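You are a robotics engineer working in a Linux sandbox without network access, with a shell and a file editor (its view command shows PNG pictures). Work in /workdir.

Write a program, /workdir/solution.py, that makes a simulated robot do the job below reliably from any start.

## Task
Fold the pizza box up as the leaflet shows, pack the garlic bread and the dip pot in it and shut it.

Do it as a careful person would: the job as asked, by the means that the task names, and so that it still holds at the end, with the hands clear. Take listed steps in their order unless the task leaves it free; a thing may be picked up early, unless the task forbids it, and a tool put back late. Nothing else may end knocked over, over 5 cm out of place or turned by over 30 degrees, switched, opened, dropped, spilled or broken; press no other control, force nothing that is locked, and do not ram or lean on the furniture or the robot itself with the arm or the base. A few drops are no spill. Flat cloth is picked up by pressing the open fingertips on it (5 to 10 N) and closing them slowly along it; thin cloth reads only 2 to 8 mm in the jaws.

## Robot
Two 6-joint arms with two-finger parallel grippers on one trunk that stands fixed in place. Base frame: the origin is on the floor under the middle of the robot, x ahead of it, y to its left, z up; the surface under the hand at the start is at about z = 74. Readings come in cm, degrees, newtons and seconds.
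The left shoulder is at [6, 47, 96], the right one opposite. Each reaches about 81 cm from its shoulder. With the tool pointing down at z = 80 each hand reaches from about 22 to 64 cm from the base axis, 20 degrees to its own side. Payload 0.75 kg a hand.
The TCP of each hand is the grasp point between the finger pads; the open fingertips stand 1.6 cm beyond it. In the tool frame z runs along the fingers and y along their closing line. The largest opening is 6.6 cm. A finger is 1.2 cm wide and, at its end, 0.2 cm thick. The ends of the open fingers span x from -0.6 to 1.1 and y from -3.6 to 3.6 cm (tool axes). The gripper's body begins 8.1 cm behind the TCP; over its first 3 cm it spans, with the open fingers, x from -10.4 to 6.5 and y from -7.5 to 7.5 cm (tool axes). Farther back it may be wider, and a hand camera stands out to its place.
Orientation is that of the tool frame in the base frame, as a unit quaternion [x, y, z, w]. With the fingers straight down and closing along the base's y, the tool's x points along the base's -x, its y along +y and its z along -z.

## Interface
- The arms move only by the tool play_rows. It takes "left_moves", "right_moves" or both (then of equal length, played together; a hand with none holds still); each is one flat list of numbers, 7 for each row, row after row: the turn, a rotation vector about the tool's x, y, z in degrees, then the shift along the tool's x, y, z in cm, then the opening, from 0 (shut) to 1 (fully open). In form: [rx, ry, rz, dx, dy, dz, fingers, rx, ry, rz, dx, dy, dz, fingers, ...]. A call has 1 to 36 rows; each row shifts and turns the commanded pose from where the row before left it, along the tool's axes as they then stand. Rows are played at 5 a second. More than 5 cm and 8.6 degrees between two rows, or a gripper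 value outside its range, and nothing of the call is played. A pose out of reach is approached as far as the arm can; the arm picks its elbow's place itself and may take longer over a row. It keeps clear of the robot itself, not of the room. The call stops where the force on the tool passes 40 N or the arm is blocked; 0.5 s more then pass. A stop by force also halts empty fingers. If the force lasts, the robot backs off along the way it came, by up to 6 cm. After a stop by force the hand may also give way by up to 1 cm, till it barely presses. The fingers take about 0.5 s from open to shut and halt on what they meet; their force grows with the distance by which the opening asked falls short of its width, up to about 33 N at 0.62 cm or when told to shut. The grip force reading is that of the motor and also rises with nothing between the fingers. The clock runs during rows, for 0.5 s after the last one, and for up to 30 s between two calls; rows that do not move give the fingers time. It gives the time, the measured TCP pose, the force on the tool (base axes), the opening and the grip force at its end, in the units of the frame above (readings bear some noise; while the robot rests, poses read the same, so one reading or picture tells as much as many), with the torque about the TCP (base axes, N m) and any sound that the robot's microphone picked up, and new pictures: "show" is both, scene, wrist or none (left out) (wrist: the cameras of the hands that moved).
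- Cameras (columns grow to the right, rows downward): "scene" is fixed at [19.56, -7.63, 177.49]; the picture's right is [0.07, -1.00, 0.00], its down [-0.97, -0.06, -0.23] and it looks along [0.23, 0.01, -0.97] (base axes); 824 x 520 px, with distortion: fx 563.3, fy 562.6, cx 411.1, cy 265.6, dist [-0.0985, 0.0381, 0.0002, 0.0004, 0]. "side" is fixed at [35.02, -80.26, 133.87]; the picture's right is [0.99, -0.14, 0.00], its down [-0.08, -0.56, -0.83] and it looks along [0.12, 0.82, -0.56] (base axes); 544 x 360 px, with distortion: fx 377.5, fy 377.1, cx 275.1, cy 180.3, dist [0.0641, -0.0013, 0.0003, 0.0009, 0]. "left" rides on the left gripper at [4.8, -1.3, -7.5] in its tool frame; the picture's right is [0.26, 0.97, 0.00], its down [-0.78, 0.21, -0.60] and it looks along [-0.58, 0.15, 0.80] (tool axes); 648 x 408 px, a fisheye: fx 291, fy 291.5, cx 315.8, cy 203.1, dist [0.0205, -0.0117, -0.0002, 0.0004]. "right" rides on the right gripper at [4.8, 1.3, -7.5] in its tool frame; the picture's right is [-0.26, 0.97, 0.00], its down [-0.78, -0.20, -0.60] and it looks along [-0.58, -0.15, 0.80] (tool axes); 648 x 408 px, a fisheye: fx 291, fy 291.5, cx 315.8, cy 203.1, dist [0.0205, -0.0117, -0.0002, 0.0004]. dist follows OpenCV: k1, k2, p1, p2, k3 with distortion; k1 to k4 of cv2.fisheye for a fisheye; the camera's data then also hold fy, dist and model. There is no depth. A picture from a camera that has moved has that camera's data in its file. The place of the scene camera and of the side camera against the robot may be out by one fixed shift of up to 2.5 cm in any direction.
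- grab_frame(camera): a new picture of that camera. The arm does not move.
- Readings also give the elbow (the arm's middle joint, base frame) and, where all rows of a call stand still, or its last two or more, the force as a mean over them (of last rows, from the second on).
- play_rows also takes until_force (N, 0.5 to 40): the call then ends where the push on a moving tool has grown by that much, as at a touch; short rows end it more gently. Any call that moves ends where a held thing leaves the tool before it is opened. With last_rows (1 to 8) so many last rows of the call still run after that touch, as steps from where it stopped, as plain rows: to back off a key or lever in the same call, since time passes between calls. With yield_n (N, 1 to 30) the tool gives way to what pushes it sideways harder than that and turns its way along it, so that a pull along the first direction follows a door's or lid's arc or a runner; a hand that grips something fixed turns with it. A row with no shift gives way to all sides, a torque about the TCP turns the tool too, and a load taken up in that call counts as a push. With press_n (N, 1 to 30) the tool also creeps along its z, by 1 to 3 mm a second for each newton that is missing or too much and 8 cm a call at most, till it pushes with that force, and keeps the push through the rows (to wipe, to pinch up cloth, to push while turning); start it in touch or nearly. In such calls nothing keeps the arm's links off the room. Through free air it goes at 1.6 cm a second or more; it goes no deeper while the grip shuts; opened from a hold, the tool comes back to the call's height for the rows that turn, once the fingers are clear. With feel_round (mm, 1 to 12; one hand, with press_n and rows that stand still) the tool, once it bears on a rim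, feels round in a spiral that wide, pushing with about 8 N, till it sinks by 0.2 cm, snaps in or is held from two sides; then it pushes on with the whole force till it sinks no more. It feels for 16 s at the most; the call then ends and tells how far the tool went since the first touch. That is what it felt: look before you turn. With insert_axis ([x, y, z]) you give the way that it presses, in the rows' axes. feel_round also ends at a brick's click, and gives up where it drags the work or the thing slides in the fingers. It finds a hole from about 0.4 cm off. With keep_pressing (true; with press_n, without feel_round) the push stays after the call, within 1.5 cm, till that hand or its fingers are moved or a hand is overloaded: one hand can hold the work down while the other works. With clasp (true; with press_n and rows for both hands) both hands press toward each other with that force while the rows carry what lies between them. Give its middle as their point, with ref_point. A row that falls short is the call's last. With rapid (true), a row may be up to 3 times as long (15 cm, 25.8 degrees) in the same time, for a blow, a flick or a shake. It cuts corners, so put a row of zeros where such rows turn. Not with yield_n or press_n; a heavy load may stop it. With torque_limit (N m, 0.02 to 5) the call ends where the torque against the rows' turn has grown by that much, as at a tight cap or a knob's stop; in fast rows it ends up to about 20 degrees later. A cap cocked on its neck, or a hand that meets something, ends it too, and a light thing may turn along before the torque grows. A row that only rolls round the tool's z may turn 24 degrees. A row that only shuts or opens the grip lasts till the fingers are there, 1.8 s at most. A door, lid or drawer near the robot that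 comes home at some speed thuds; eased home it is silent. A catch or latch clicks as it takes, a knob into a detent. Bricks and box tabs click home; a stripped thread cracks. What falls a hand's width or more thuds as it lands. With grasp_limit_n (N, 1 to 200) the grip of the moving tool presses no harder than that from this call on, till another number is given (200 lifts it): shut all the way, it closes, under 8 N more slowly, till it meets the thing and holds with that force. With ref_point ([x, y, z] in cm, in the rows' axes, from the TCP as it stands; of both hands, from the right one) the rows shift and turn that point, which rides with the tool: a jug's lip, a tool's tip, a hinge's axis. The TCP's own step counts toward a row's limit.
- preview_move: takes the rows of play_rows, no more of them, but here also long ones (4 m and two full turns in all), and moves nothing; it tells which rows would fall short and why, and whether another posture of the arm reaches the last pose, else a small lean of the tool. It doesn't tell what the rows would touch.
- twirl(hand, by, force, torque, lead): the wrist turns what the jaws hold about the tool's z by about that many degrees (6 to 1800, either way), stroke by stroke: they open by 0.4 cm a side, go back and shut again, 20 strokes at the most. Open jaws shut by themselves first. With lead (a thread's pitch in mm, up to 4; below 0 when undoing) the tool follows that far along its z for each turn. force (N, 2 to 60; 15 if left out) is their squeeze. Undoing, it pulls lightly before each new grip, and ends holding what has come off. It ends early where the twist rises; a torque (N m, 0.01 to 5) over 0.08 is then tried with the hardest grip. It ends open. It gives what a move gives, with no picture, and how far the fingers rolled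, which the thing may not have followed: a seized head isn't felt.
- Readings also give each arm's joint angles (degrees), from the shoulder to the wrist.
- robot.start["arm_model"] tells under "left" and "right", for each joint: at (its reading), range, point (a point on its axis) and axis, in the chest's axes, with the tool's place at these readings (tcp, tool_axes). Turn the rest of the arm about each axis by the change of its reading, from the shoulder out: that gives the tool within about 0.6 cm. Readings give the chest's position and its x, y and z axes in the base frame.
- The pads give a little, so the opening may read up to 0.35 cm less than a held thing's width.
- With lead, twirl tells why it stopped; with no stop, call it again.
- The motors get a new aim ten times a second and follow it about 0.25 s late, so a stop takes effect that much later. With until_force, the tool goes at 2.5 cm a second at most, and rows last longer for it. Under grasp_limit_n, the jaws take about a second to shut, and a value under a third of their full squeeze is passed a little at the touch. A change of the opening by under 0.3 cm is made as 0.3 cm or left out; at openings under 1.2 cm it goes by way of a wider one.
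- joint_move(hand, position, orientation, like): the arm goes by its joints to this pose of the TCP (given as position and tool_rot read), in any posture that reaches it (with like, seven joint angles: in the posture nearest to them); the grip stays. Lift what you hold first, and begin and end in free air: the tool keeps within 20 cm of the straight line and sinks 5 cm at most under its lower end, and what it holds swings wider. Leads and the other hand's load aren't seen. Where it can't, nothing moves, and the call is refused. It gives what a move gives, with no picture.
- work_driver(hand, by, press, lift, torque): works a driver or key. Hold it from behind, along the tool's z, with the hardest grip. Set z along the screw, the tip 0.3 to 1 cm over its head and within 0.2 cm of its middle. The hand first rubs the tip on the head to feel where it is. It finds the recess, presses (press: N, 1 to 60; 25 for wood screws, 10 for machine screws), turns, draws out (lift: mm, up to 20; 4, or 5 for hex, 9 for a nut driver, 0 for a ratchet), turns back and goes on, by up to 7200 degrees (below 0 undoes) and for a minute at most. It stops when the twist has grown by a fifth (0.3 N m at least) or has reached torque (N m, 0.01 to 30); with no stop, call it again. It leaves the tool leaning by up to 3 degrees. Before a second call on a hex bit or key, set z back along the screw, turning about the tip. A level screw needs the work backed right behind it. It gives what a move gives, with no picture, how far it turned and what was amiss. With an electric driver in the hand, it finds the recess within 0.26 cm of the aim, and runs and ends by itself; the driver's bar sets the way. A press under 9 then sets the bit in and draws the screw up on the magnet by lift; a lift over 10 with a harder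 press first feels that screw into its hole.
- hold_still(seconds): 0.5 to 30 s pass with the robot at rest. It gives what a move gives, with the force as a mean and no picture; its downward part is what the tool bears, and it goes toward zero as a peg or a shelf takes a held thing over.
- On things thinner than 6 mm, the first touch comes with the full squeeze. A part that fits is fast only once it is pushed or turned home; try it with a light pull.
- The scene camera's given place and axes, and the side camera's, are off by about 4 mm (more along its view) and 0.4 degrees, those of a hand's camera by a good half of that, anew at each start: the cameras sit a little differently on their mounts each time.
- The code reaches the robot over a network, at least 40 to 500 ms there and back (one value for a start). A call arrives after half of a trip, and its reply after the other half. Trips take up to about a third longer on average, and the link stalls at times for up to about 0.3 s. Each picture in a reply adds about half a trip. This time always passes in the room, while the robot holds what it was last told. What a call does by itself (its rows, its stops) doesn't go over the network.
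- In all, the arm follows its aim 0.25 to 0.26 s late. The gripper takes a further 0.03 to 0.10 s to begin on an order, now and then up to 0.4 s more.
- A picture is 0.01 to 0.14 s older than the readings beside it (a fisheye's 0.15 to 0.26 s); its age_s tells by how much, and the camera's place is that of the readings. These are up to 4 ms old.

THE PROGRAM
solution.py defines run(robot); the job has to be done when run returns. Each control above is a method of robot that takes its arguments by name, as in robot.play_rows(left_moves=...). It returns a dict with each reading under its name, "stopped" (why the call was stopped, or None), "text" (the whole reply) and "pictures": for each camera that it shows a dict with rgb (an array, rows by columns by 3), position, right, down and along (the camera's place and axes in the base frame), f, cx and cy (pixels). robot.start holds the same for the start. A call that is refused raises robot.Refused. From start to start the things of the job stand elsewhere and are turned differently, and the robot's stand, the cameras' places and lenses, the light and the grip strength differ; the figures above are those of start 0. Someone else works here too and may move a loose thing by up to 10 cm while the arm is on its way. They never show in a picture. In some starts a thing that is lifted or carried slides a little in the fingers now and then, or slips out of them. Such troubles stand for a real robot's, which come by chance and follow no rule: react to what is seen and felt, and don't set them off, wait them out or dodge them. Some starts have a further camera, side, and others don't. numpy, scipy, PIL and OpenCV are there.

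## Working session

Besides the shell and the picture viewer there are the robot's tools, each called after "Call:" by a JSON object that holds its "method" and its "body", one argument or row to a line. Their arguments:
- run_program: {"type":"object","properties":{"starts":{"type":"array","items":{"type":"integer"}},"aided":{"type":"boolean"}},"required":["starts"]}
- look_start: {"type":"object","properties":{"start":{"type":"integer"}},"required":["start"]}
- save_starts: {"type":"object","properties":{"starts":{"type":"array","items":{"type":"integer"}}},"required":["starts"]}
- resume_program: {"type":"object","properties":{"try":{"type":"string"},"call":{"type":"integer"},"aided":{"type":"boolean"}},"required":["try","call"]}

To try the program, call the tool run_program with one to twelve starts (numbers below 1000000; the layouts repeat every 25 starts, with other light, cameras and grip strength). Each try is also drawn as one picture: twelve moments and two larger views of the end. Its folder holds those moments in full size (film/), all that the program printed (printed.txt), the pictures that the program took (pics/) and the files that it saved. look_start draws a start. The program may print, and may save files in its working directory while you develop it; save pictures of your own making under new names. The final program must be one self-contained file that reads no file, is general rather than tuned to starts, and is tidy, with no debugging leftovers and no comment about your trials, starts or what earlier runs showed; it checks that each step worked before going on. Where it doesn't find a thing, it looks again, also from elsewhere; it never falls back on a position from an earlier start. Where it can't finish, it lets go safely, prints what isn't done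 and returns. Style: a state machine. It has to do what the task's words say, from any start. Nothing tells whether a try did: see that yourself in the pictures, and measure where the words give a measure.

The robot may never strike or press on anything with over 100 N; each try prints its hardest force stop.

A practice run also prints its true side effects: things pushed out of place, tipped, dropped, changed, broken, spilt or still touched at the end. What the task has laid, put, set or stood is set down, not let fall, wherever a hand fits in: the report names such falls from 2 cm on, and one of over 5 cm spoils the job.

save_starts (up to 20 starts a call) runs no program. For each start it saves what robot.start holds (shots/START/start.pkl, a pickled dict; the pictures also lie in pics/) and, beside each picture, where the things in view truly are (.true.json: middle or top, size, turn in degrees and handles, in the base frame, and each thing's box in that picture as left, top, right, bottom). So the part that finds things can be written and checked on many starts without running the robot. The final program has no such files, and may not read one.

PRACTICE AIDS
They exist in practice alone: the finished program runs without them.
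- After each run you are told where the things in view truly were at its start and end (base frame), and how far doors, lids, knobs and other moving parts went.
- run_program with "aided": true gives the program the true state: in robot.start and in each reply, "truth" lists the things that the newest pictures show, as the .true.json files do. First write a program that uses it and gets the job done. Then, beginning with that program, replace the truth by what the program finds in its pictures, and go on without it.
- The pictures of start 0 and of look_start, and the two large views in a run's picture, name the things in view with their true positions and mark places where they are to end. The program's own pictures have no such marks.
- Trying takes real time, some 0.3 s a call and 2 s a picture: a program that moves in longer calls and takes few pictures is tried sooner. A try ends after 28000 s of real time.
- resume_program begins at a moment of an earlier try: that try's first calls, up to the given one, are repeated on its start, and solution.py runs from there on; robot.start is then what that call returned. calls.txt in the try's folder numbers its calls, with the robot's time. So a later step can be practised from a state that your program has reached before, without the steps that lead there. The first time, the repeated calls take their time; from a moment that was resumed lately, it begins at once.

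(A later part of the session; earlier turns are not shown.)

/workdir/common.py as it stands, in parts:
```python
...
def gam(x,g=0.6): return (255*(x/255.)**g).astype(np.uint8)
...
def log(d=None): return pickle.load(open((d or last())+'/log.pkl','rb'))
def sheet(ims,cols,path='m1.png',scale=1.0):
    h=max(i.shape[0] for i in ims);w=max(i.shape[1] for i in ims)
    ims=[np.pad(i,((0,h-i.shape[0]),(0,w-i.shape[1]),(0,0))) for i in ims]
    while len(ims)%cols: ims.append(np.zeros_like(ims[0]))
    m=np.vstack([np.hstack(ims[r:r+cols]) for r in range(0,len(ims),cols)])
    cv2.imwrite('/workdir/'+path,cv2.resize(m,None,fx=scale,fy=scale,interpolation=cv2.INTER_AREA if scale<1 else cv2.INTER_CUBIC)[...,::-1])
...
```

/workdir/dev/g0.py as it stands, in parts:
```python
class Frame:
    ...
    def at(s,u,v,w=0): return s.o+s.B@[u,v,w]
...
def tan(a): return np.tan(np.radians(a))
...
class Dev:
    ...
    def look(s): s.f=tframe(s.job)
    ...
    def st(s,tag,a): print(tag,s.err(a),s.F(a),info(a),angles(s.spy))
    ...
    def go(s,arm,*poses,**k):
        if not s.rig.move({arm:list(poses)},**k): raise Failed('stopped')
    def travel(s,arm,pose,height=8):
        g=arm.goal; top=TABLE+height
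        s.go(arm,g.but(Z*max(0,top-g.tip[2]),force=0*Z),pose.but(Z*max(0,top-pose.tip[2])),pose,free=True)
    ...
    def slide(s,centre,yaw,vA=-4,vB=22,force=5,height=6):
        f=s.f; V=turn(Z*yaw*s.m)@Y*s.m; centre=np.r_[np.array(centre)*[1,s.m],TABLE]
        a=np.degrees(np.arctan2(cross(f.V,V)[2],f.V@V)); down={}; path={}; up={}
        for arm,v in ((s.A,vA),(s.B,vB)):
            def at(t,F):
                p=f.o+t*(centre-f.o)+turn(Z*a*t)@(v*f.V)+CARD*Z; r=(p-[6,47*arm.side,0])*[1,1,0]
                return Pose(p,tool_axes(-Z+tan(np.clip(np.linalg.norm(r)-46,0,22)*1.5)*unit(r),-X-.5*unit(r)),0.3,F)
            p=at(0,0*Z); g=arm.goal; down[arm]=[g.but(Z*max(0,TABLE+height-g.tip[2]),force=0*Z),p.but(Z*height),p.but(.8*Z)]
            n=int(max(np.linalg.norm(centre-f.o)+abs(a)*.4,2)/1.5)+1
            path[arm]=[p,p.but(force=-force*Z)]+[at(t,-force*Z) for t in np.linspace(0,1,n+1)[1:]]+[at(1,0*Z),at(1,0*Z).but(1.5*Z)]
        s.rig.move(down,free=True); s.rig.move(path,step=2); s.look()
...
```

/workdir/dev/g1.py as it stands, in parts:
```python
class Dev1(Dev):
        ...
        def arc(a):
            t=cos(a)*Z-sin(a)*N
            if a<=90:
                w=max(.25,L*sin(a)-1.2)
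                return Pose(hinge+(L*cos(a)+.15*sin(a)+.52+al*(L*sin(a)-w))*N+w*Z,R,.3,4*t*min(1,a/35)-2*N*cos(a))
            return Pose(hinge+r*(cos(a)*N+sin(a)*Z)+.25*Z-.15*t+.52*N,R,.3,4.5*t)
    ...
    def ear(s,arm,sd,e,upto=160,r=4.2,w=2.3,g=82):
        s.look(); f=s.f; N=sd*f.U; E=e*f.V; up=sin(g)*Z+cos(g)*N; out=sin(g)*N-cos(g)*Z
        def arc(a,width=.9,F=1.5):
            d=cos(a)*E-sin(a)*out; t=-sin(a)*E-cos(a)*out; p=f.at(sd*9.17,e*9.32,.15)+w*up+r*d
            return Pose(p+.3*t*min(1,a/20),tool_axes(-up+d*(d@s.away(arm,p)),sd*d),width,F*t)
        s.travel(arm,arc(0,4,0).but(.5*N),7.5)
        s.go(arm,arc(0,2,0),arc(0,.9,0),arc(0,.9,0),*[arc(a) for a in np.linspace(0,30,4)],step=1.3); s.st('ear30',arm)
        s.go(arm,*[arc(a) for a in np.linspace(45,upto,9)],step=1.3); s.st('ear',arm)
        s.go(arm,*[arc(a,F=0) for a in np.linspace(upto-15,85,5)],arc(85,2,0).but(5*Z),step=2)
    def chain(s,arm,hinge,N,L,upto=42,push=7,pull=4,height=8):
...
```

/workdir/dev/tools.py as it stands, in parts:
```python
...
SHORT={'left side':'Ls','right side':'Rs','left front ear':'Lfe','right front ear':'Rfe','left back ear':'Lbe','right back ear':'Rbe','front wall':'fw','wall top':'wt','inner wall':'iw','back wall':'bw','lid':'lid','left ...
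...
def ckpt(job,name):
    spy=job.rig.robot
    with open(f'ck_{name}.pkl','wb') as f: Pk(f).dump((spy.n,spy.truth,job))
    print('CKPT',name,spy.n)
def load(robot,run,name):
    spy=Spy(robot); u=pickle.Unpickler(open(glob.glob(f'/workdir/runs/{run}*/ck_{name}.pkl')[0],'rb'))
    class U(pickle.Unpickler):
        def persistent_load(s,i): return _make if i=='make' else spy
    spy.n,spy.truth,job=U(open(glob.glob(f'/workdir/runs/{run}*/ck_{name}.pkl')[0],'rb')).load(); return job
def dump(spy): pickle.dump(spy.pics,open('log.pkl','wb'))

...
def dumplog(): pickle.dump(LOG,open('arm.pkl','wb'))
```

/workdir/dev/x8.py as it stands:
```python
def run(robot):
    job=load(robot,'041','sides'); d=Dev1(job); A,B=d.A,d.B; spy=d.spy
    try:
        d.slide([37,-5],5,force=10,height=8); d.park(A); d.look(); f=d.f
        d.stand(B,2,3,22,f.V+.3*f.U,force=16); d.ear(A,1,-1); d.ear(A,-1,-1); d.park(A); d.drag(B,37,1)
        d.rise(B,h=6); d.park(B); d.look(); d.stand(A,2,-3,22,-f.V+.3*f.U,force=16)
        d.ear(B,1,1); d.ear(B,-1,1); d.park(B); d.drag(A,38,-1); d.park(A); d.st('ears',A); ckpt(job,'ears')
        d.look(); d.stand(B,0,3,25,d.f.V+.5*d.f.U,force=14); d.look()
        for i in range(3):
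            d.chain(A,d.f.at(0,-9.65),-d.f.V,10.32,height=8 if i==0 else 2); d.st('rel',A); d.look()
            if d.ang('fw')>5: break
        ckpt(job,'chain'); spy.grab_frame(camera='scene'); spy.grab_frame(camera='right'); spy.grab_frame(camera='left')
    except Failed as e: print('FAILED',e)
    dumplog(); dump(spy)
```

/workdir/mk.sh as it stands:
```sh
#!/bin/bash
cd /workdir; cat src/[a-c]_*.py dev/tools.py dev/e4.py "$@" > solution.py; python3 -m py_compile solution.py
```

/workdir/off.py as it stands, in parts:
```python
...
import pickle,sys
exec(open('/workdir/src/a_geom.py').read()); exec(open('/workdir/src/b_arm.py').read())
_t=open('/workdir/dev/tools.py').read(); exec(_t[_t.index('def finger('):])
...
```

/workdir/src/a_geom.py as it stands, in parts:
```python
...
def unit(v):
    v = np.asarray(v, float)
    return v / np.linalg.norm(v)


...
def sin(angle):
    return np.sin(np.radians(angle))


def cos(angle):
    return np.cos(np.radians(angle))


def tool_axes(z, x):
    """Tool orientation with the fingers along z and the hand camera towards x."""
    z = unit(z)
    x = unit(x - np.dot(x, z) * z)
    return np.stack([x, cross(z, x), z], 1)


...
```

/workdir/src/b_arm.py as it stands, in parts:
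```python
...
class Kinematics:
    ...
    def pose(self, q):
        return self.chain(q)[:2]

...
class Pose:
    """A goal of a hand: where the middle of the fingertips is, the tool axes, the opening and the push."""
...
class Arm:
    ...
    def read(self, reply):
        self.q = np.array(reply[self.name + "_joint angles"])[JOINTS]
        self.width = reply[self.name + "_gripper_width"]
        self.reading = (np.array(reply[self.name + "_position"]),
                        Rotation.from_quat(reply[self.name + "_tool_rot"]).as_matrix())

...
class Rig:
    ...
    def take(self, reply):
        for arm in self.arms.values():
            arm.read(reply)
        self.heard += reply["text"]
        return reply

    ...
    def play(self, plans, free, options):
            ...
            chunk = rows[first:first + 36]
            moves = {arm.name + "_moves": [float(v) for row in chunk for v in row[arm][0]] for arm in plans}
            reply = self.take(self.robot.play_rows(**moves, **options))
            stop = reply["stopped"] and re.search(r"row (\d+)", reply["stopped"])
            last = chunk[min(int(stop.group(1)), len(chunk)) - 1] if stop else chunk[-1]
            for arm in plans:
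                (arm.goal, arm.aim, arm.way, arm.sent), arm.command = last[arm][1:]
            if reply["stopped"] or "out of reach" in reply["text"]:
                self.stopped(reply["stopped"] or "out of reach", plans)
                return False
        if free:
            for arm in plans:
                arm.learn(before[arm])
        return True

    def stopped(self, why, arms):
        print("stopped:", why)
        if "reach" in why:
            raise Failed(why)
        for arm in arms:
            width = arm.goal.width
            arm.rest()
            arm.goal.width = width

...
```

Call:
{"method": "resume_program", "body": {
  "try": "045_start1",
  "call": 70
}}

```text
start 1: the program ran to its end; ended at 134 s after 3 calls; force stops 0; side effects: pizza box is still touched; pizza box right front ear is still touched; picture: runs/046_start1/film.png
truly, at the start (base frame, cm): pizza box middle [38.6, -1.4, 74.1], turned 7.0 degrees; garlic bread middle [56.6, 39.3, 75.2], turned 115.0 degrees; pizza box inside top [38.5, -1.2, 74.3], turned 7.0 degrees; dip pot middle [41.4, -38.5, 75.1], turned 73.0 degrees; pizza box back wall middle [37.0, 10.6, 74.1], turned to -0.0 degrees (shut 90.0, open 0.0); pizza box left back ear middle [25.5, 9.0, 74.1], turned to 0.0 degrees (shut 90.0, open 0.0); pizza box lid middle [35.5, 22.1, 74.1], turned to 0.0 degrees (shut 90.0, open 0.0); pizza box left lid wing middle [24.9, 21.1, 74.1], turned to 0.0 degrees (shut 90.0, open 0.0); pizza box right back ear middle [48.5, 12.1, 74.1], turned to 0.0 degrees (shut 90.0, open 0.0); pizza box left side middle [27.0, -2.9, 74.1], turned to 0.0 degrees (shut 90.0, open 0.0); pizza box left front ear middle [28.7, -15.1, 74.1], turned to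 -0.0 degrees (shut 90.0, open 0.0); pizza box right lid wing middle [46.0, 23.8, 74.1], turned to 0.0 degrees (shut 90.0, open 0.0); pizza box front wall middle [40.1, -13.4, 74.1], turned to -0.0 degrees (shut 90.0, open 0.0); pizza box wall top middle [40.5, -16.2, 74.1], turned to -0.0 degrees (shut 90.0, open 0.0); pizza box inner wall middle [40.9, -18.9, 74.1], turned to 0.0 degrees (shut 90.0, open 0.0); pizza box right side middle [50.1, 0.1, 74.1], turned to 0.0 degrees (shut 90.0, open 0.0)
truly, at the end (base frame, cm): pizza box middle [38.2, -5.5, 74.1], turned -10.0 degrees; garlic bread middle [56.6, 39.3, 75.2], turned 115.0 degrees; pizza box inside top [38.2, -5.3, 74.3], turned -10.0 degrees; dip pot middle [41.4, -38.5, 75.1], turned 73.0 degrees; pizza box right front ear middle [45.2, -13.9, 77.1], turned to 140.8 degrees (shut 90.0, open 0.0); pizza box right side middle [48.2, -7.2, 76.4], turned to 67.2 degrees (shut 90.0, open 0.0); pizza box back wall middle [40.3, 6.5, 74.2], turned to 0.0 degrees (shut 90.0, open 0.0); pizza box front wall middle [36.1, -17.4, 74.2], turned to 0.0 degrees (shut 90.0, open 0.0); pizza box right back ear middle [50.5, 4.6, 76.3], turned to -6.1 degrees (shut 90.0, open 0.0); pizza box wall top middle [35.6, -20.1, 74.2], turned to -0.0 degrees (shut 90.0, open 0.0); pizza box left side middle [28.3, -3.7, 76.5], turned to 69.5 degrees (shut 90.0, open 0.0); pizza box inner wall middle [35.1, -22.8, 74.2], turned to -0.0 degrees (shut 90.0, open 0.0); pizza box left back ear middle [30.4, 8.2, 76.4], turned to -0.7 degrees (shut 90.0, open 0.0); pizza box left front ear middle [26.2, -15.8, 76.4], turned to -0.7 degrees (shut 90.0, open 0.0); pizza box lid middle [42.3, 17.9, 74.2], turned to -0.0 degrees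 (shut 90.0, open 0.0); pizza box right lid wing middle [52.9, 16.4, 74.2], turned to 0.0 degrees (shut 90.0, open 0.0)
truly, parts that move: pizza box back wall turns from 90 (shut) to 0 (open) degrees: -0 at the start, -0 to -0 on the way, 0 at the end; pizza box left back ear turns from 90 (shut) to 0 (open) degrees: 0 at the start, -0.7 to 0 on the way, -0.7 at the end; pizza box lid turns from 90 (shut) to 0 (open) degrees: 0 at the start, 0 to 0 on the way, -0 at the end; pizza box left lid wing turns from 90 (shut) to 0 (open) degrees: 0 at the start, 0 to 0.1 on the way, 0.1 at the end; pizza box right back ear turns from 90 (shut) to 0 (open) degrees: 0 at the start, -6.1 to 0 on the way, -6.1 at the end; pizza box left side turns from 90 (shut) to 0 (open) degrees: 0 at the start, 0 to 69.7 on the way, 69.5 at the end; pizza box left front ear turns from 90 (shut) to 0 (open) degrees: -0 at the start, -0.7 to -0 on the way, -0.7 at the end; pizza box right lid wing turns from 90 (shut) to 0 (open) degrees: 0 at the start, 0 to 0 on the way, 0 at the end
{'stopped': 'stopped in row 4 (right hand): the held thing left the tool; the commanded pose is now the measured one', 'time': 132.6, 'left_position': [41.53, -2.47, 75.38], 'left_tool_rot': [0.108, 0.978, -0.168, -0.062], 'left_contact_force': [15.5, -18.3, 0.8], 'left_torque': [0.3, 0.27, -0.15], 'left_gripper_width': 0.32, 'left_gripper_force': 0.1, 'left_joint angles': [48.1, 64.1, 0.0, 44.7, 21.3, 65.0, 27.4], 'left_elbow': [25.7, 25.03, 103.81], 'right_position': [44.78, -12.76, 78.43], 'right_tool_rot': [0.541, 0.834, -0.01, -0.105], 'right_contact_force': [-3.2, -1.9, -0.4], 'right_torque': [0.14, -0.04, -0.06], 'right_gripper_width': 0.84, 'right_gripper_force': 0.3, 'right_joint angles': [37.2, 48.9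, 0.0, 67.5, 11.8, 69.3, 98.4], 'right_elbow': [27.13, -30.99, 111.2], "right joints allow a turn about the tool's z of": [70.0, -270.0], 'chest position': [-0.03, -0.01, 96.0], 'chest axes': [[1.0, 0.0, 0.0001], [0.0, 1.0, 0.0], [-0.0001, 0.0, 1.0]], 'stopped in row 4 (right hand)': 'the held thing left the tool; the commanded pose is now the measured one'}
{'stopped': None, 'text': 'every row is in reach', 'every row is in reach': '', 'pictures': {}}
left hand would fall short: row 1 (row 1: joint 2 at its end (1 is at the shoulder); short by 95.1 cm and 0.0 degrees; no clear posture reaches the last pose from here)
{'left_contact_force': [14.5, -14.8, -0.5], 'left_mean force': [15.53, -16.87, -0.09], 'left_gripper_force': 0.2, 'right_contact_force': [-3.2, -1.0, 1.0], 'right_mean force': [-3.23, -2.03, 0.0], 'right_gripper_force': 0.7}
```

```bash
cd /workdir
python3 - <<'EOF'
p='src/b_arm.py'; s=open(p).read()
s=s.replace('''self.stopped(reply["stopped"] or "out of reach", plans)''','''self.stopped(reply["stopped"] or "out of reach")''').replace("def stopped(self, why, arms):","def stopped(self, why):").replace('''        for arm in arms:
            width = arm.goal.width''','''        for arm in self.arms.values():
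            width = arm.goal.width''')
open(p,'w').write(s)
p='dev/g1.py'; s=open(p).read()
s=s.replace("*[arc(a,F=0) for a in np.linspace(upto-15,85,5)],arc(85,2,0)","arc(upto-3,1.3,0),*[arc(a,w_,F=0) for a,w_ in zip(np.linspace(upto-15,85,5),(1.4,1.6,1.8,2,2))],arc(85,2,0)")
open(p,'w').write(s)
p='dev/g0.py'; s=open(p).read()
s=s.replace("[at(t,-force*Z) for t in np.linspace(0,1,n+1)[1:]]","[at(t,-force*Z+.7*force*unit(at(1,Z).tip-at(0,Z).tip)) for t in np.linspace(0,1,n+1)]")
open(p,'w').write(s)
EOF
./mk.sh dev/g0.py dev/g1.py dev/x8.py
```

```text
(no output)
```

Call:
{"method": "resume_program", "body": {
  "try": "041_start1",
  "call": 60,
  "aided": true
}}

```text
start 1: the program ran to its end; ended at 231 s after 52 calls; force stops 0; side effects: pizza box is still touched; picture: runs/047_start1/film.png
truly, at the start (base frame, cm): pizza box middle [38.6, -1.4, 74.1], turned 7.0 degrees; garlic bread middle [56.6, 39.3, 75.2], turned 115.0 degrees; pizza box inside top [38.5, -1.2, 74.3], turned 7.0 degrees; dip pot middle [41.4, -38.5, 75.1], turned 73.0 degrees; pizza box back wall middle [37.0, 10.6, 74.1], turned to -0.0 degrees (shut 90.0, open 0.0); pizza box left back ear middle [25.5, 9.0, 74.1], turned to 0.0 degrees (shut 90.0, open 0.0); pizza box lid middle [35.5, 22.1, 74.1], turned to 0.0 degrees (shut 90.0, open 0.0); pizza box left lid wing middle [24.9, 21.1, 74.1], turned to 0.0 degrees (shut 90.0, open 0.0); pizza box right back ear middle [48.5, 12.1, 74.1], turned to 0.0 degrees (shut 90.0, open 0.0); pizza box left side middle [27.0, -2.9, 74.1], turned to 0.0 degrees (shut 90.0, open 0.0); pizza box left front ear middle [28.7, -15.1, 74.1], turned to -0.0 degrees (shut 90.0, open 0.0); pizza box right lid wing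 middle [46.0, 23.8, 74.1], turned to 0.0 degrees (shut 90.0, open 0.0); pizza box front wall middle [40.1, -13.4, 74.1], turned to -0.0 degrees (shut 90.0, open 0.0); pizza box wall top middle [40.5, -16.2, 74.1], turned to -0.0 degrees (shut 90.0, open 0.0); pizza box inner wall middle [40.9, -18.9, 74.1], turned to 0.0 degrees (shut 90.0, open 0.0); pizza box right side middle [50.1, 0.1, 74.1], turned to 0.0 degrees (shut 90.0, open 0.0)
truly, at the end (base frame, cm): pizza box middle [37.3, -0.9, 74.1], turned -6.0 degrees; garlic bread middle [56.6, 39.3, 75.2], turned 115.0 degrees; pizza box inside top [37.3, -0.7, 74.3], turned -6.0 degrees; dip pot middle [41.4, -38.5, 75.1], turned 73.0 degrees; pizza box inner wall middle [35.5, -18.4, 75.1], turned to -0.4 degrees (shut 90.0, open 0.0); pizza box back wall middle [38.5, 11.2, 74.2], turned to 0.0 degrees (shut 90.0, open 0.0); pizza box wall top middle [35.8, -15.7, 74.8], turned to -0.8 degrees (shut 90.0, open 0.0); pizza box right back ear middle [46.0, 8.0, 77.5], turned to 81.3 degrees (shut 90.0, open 0.0); pizza box right side middle [47.5, -1.9, 76.4], turned to 64.9 degrees (shut 90.0, open 0.0); pizza box front wall middle [36.1, -12.9, 74.4], turned to 6.9 degrees (shut 90.0, open 0.0); pizza box left back ear middle [30.6, 9.7, 77.5], turned to 78.3 degrees (shut 90.0, open 0.0); pizza box left side middle [27.2, 0.2, 76.4], turned to 65.0 degrees (shut 90.0, open 0.0); pizza box right front ear middle [43.9, -11.5, 77.6], turned to 79.1 degrees (shut 90.0, open 0.0); pizza box left front ear middle [28.8, -9.9, 77.6], turned to 79.0 degrees (shut 90.0, open 0.0); pizza box lid middle [39.7, 22.7, 74.2], turned to -0.0 degrees (shut 90.0, open 0.0); pizza box right lid wing middle [50.3, 22.0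, 74.2], turned to 0.0 degrees (shut 90.0, open 0.0)
truly, parts that move: pizza box back wall turns from 90 (shut) to 0 (open) degrees: -0 at the start, -0 to -0 on the way, 0 at the end; pizza box left back ear turns from 90 (shut) to 0 (open) degrees: 0 at the start, -0.7 to 153.5 on the way, 78.3 at the end; pizza box lid turns from 90 (shut) to 0 (open) degrees: 0 at the start, 0 to 0 on the way, -0 at the end; pizza box left lid wing turns from 90 (shut) to 0 (open) degrees: 0 at the start, 0 to 0.1 on the way, 0.1 at the end; pizza box right back ear turns from 90 (shut) to 0 (open) degrees: 0 at the start, -6.1 to 155.6 on the way, 81.3 at the end; pizza box left side turns from 90 (shut) to 0 (open) degrees: 0 at the start, 0 to 78.3 on the way, 65 at the end; pizza box left front ear turns from 90 (shut) to 0 (open) degrees: -0 at the start, -0.7 to 155.1 on the way, 79 at the end; pizza box right lid wing turns from 90 (shut) to 0 (open) degrees: 0 at the start, 0 to 0 on the way, 0 at the end
stand F22 d56 p60
ear30 [-0.08  0.1  -0.13] F18 d49 p63 Ls=69 Rs=80 Lfe=-1 Rfe=33 Lbe=-1 Rbe=-6 box=[37.3, -4.8, 74.1] -7 t0
ear [ 0.31 -0.14 -0.03] F10 d54 p68 Ls=69 Rs=64 Lfe=-1 Rfe=156 Lbe=-1 Rbe=-6 box=[37.3, -4.8, 74.1] -7 t0
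ear30 [ 0.11 -0.11 -0.07] F15 d37 p38 Ls=77 Rs=62 Lfe=34 Rfe=79 Lbe=-1 Rbe=-6 box=[37.3, -4.8, 74.1] -7 t0
ear [-0.05  0.07 -0.1 ] F17 d44 p47 Ls=67 Rs=62 Lfe=155 Rfe=79 Lbe=-1 Rbe=-6 box=[37.3, -4.8, 74.1] -7 t0
dragged [-0.    0.07  0.02] F23 d51 p52 Ls=67 Rs=62 Lfe=79 Rfe=79 Lbe=-1 Rbe=-6 box=[36.6, 0.6, 74.1] -6 t0
stand F21 d50 p43
ear30 [0.04 0.06 0.06] F23 d51 p57 Ls=67 Rs=79 Lfe=79 Rfe=79 Lbe=-1 Rbe=31 box=[36.4, 1.1, 74.1] -6 t0
ear [ 0.06 -0.08  0.26] F36 d59 p82 Ls=67 Rs=67 Lfe=79 Rfe=79 Lbe=-1 Rbe=156 box=[36.4, 1.1, 74.1] -6 t0
ear30 [-0.1  -0.13  0.04] F15 d39 p38 Ls=78 Rs=65 Lfe=79 Rfe=79 Lbe=36 Rbe=81 box=[36.4, 1.1, 74.1] -6 t0
ear [-0.01 -0.06 -0.12] F16 d45 p46 Ls=66 Rs=65 Lfe=79 Rfe=79 Lbe=154 Rbe=81 box=[36.4, 1.1, 74.1] -6 t0
dragged [ 0.08 -0.11 -0.02] F23 d50 p43 Ls=65 Rs=65 Lfe=79 Rfe=79 Lbe=78 Rbe=81 box=[37.5, -0.4, 74.1] -6 t0
ears [-0.09  0.01  0.08] F15 d36 p59 Ls=65 Rs=65 Lfe=79 Rfe=79 Lbe=78 Rbe=81 box=[37.2, -0.9, 74.2] -6 t0
CKPT ears 94
stand F19 d53 p56
chain [-0.11  0.3   0.1 ] F10 d42 p46 Ls=65 Rs=65 Lfe=79 Rfe=79 Lbe=78 Rbe=81 box=[37.3, -0.9, 74.1] -6 t0
rel [0.09 0.27 0.13] F16 d39 p44 Ls=65 Rs=65 Lfe=79 Rfe=79 Lbe=78 Rbe=81 box=[37.3, -0.9, 74.1] -6 t0
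chain [0.   0.35 0.21] F11 d42 p46 Ls=65 Rs=65 Lfe=79 Rfe=79 Lbe=78 Rbe=81 fw=1 box=[37.3, -0.9, 74.1] -6 t0
rel [-0.06  0.29 -0.02] F17 d39 p44 Ls=65 Rs=65 Lfe=79 Rfe=79 Lbe=78 Rbe=81 fw=1 box=[37.3, -0.9, 74.1] -6 t0
chain [0.05 0.21 0.05] F10 d42 p46 Ls=65 Rs=65 Lfe=79 Rfe=79 Lbe=78 Rbe=81 fw=7 wt=-1 box=[37.3, -0.9, 74.1] -6 t0
rel [0.   0.22 0.04] F16 d39 p44 Ls=65 Rs=65 Lfe=79 Rfe=79 Lbe=78 Rbe=81 fw=7 wt=-1 box=[37.3, -0.9, 74.1] -6 t0
CKPT chain 109
```

```bash
cd /workdir && python3 - <<'EOF'
from common import *
L=log(); ims=[]
for l in L[-3:]:
    im=l['pic']['rgb']
    if l['cam']=='scene': im=cv2.resize(im[200:404,250:574],None,fx=2,fy=2,interpolation=cv2.INTER_CUBIC)
    ims.append(gam(im,.8))
sheet(ims[:2],2)
EOF
```

```text
(no output)
```

View /workdir/m1.png

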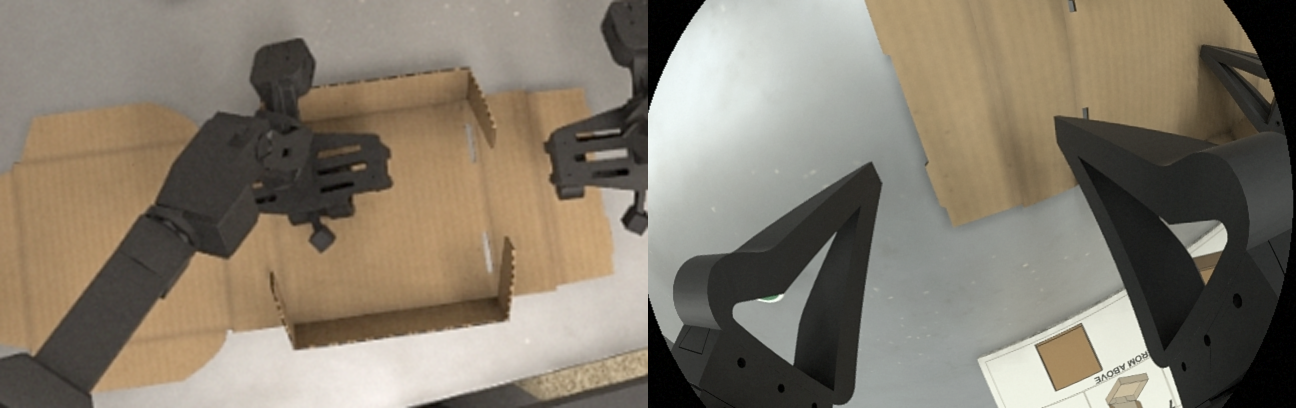

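```bash
cd /workdir && cat > dev/x9.py <<'EOF'
def run(robot):
    job=load(robot,'047','chain'); d=Dev1(job); A,B=d.A,d.B; spy=d.spy
    SHORT.pop('left back ear'); SHORT.pop('right back ear')
    try:
        d.look(); f=d.f; V=f.V; h=f.at(0,-9.65,.15); L=10.32
        def lead(p,lean,width=.3,F=0*Z):
            R=tool_axes(-Z+tan(lean)*V,-f.U); yv=R[:,1]*np.sign(R[:,1]@V)
            return Pose(p-yv*(width/2+.2),R,width,F)
        d.travel(A,lead(h-(L+1.5)*V+.2*Z,28),3)
        def arc(a):
            t=cos(a)*Z+sin(a)*V; w=max(.15,L*sin(a)-1.4)
            return lead(h-(L*cos(a)+.15*sin(a))*V+w*Z+.1*(L*sin(a)-w)*V,28,F=3*t*min(1,a/20)+3*V*cos(a))
        d.go(A,*[arc(a) for a in np.arange(6,43,4)],step=1); d.st('42',A)
        d.go(A,*[arc(a) for a in np.arange(48,67,6)],step=1); d.st('66',A)
        d.go(A,*[arc(a) for a in np.arange(72,91,6)],step=1); d.st('90',A); ckpt(job,'up'); spy.grab_frame(camera='scene')
        top=f.at(0,-9.65,5.05)
        for b in range(15,91,15):
            dd=cos(b)*Z+sin(b)*V; t=cos(b)*V-sin(b)*Z
            d.go(A,lead(top+4*dd-.15*t,28,F=4*t),step=1); d.st(f'b{b}',A)
        spy.grab_frame(camera='scene'); spy.grab_frame(camera='right')
    except Failed as e: print('FAILED',e)
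    dumplog(); dump(spy)
EOF
./mk.sh dev/g0.py dev/g1.py dev/x9.py
```

```text
(no output)
```

Call:
{"method": "resume_program", "body": {
  "try": "047_start1",
  "call": 109,
  "aided": true
}}

```text
start 1: the program ran to its end; ended at 246 s after 13 calls; force stops 0; side effects: pizza box is still touched; pizza box inner is still touched; picture: runs/048_start1/film.png
truly, at the start (base frame, cm): pizza box middle [38.6, -1.4, 74.1], turned 7.0 degrees; garlic bread middle [56.6, 39.3, 75.2], turned 115.0 degrees; pizza box inside top [38.5, -1.2, 74.3], turned 7.0 degrees; dip pot middle [41.4, -38.5, 75.1], turned 73.0 degrees; pizza box back wall middle [37.0, 10.6, 74.1], turned to -0.0 degrees (shut 90.0, open 0.0); pizza box left back ear middle [25.5, 9.0, 74.1], turned to 0.0 degrees (shut 90.0, open 0.0); pizza box lid middle [35.5, 22.1, 74.1], turned to 0.0 degrees (shut 90.0, open 0.0); pizza box left lid wing middle [24.9, 21.1, 74.1], turned to 0.0 degrees (shut 90.0, open 0.0); pizza box right back ear middle [48.5, 12.1, 74.1], turned to 0.0 degrees (shut 90.0, open 0.0); pizza box left side middle [27.0, -2.9, 74.1], turned to 0.0 degrees (shut 90.0, open 0.0); pizza box left front ear middle [28.7, -15.1, 74.1], turned to -0.0 degrees (shut 90.0, open 0.0); pizza box right lid wing middle [46.0, 23.8, 74.1], turned to 0.0 degrees (shut 90.0, open 0.0); pizza box front wall middle [40.1, -13.4, 74.1], turned to -0.0 degrees (shut 90.0, open 0.0); pizza box wall top middle [40.5, -16.2, 74.1], turned to -0.0 degrees (shut 90.0, open 0.0); pizza box inner wall middle [40.9, -18.9, 74.1], turned to 0.0 degrees (shut 90.0, open 0.0); pizza box right side middle [50.1, 0.1, 74.1], turned to 0.0 degrees (shut 90.0, open 0.0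)
truly, at the end (base frame, cm): pizza box middle [37.3, -0.9, 74.1], turned -6.0 degrees; garlic bread middle [56.6, 39.3, 75.2], turned 115.0 degrees; pizza box inside top [37.3, -0.7, 74.3], turned -6.0 degrees; dip pot middle [41.4, -38.5, 75.1], turned 73.0 degrees; pizza box inner wall middle [36.8, -5.9, 79.4], turned to 12.0 degrees (shut 90.0, open 0.0); pizza box wall top middle [36.5, -8.6, 78.9], turned to 50.2 degrees (shut 90.0, open 0.0); pizza box front wall middle [36.4, -9.7, 76.5], turned to 108.5 degrees (shut 90.0, open 0.0); pizza box back wall middle [38.6, 11.2, 74.2], turned to 0.0 degrees (shut 90.0, open 0.0); pizza box right front ear middle [45.5, -8.6, 77.1], turned to 146.9 degrees (shut 90.0, open 0.0); pizza box right back ear middle [46.2, 8.0, 77.6], turned to 81.3 degrees (shut 90.0, open 0.0); pizza box right side middle [47.6, -1.9, 76.3], turned to 62.2 degrees (shut 90.0, open 0.0); pizza box left front ear middle [27.8, -6.8, 77.1], turned to 146.5 degrees (shut 90.0, open 0.0); pizza box left back ear middle [30.4, 9.8, 77.6], turned to 78.3 degrees (shut 90.0, open 0.0); pizza box left side middle [27.0, 0.2, 76.3], turned to 61.4 degrees (shut 90.0, open 0.0); pizza box lid middle [39.7, 22.7, 74.2], turned to -0.0 degrees (shut 90.0, open 0.0); pizza box right lid wing middle [50.3, 22.0, 74.2], turned to 0.0 degrees (shut 90.0, open 0.0)
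truly, parts that move: pizza box back wall turns from 90 (shut) to 0 (open) degrees: -0 at the start, -0 to -0 on the way, 0 at the end; pizza box left back ear turns from 90 (shut) to 0 (open) degrees: 0 at the start, -0.7 to 153.5 on the way, 78.3 at the end; pizza box lid turns from 90 (shut) to 0 (open) degrees: 0 at the start, 0 to 0 on the way, -0 at the end; pizza box left lid wing turns from 90 (shut) to 0 (open) degrees: 0 at the start, 0 to 0.1 on the way, 0.1 at the end; pizza box right back ear turns from 90 (shut) to 0 (open) degrees: 0 at the start, -6.1 to 155.6 on the way, 81.3 at the end; pizza box left side turns from 90 (shut) to 0 (open) degrees: 0 at the start, 0 to 78.3 on the way, 61.4 at the end; pizza box left front ear turns from 90 (shut) to 0 (open) degrees: -0 at the start, -0.7 to 155.1 on the way, 146.5 at the end; pizza box right lid wing turns from 90 (shut) to 0 (open) degrees: 0 at the start, 0 to 0 on the way, 0 at the end
42 [ 0.4  -0.01  0.47] F12 d34 p30 Ls=65 Rs=65 Lfe=79 Rfe=79 fw=29 wt=12 iw=11 box=[37.3, -0.9, 74.1] -6 t0
66 [0.34 0.27 0.46] F16 d37 p32 Ls=65 Rs=65 Lfe=79 Rfe=79 fw=57 wt=11 iw=10 box=[37.3, -0.9, 74.1] -6 t0
90 [0.27 0.16 0.33] F17 d40 p34 Ls=65 Rs=65 Lfe=87 Rfe=87 fw=85 wt=8 iw=7 box=[37.3, -0.9, 74.1] -6 t0
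CKPT up 113
b15 [0.03 0.07 0.09] F17 d41 p34 Ls=65 Rs=65 Lfe=94 Rfe=94 fw=91 wt=8 iw=7 box=[37.3, -0.9, 74.1] -6 t0
b30 [0.17 0.07 0.01] F17 d41 p34 Ls=65 Rs=65 Lfe=108 Rfe=108 fw=98 wt=8 iw=7 box=[37.3, -0.9, 74.1] -6 t0
b45 [0.17 0.13 0.09] F18 d42 p33 Ls=64 Rs=64 Lfe=120 Rfe=120 fw=101 wt=14 iw=11 box=[37.3, -0.9, 74.1] -6 t0
b60 [0.24 0.29 0.26] F17 d43 p32 Ls=63 Rs=63 Lfe=132 Rfe=134 fw=104 wt=22 iw=13 box=[37.3, -0.9, 74.1] -6 t0
b75 [0.31 0.23 0.34] F17 d43 p32 Ls=62 Rs=63 Lfe=141 Rfe=142 fw=107 wt=32 iw=13 box=[37.3, -0.9, 74.1] -6 t0
b90 [0.3  0.47 0.6 ] F16 d43 p30 Ls=61 Rs=62 Lfe=146 Rfe=146 fw=108 wt=50 iw=12 box=[37.3, -0.9, 74.1] -6 t0
```

```bash
cd /workdir && ls && ls dev src
```

```text
__pycache__
common.py
dev
fit9.pkl
m1.png
mk.sh
o1.py
o2.py
off.py
pics
runs
shots
solution.py
src
start0
dev:
a3.py
a4.py
a5.py
al.py
e1.py
e2.py
e3.py
e4.py
e5.py
e6.py
f0.py
f1.py
fit0.py
g0.py
g1.py
lib.py
tools.py
x1.py
x2.py
x3.py
x4.py
x5.py
x6.py
x7.py
x8.py
x9.py

src:
a_geom.py
b_arm.py
c_see.py
```

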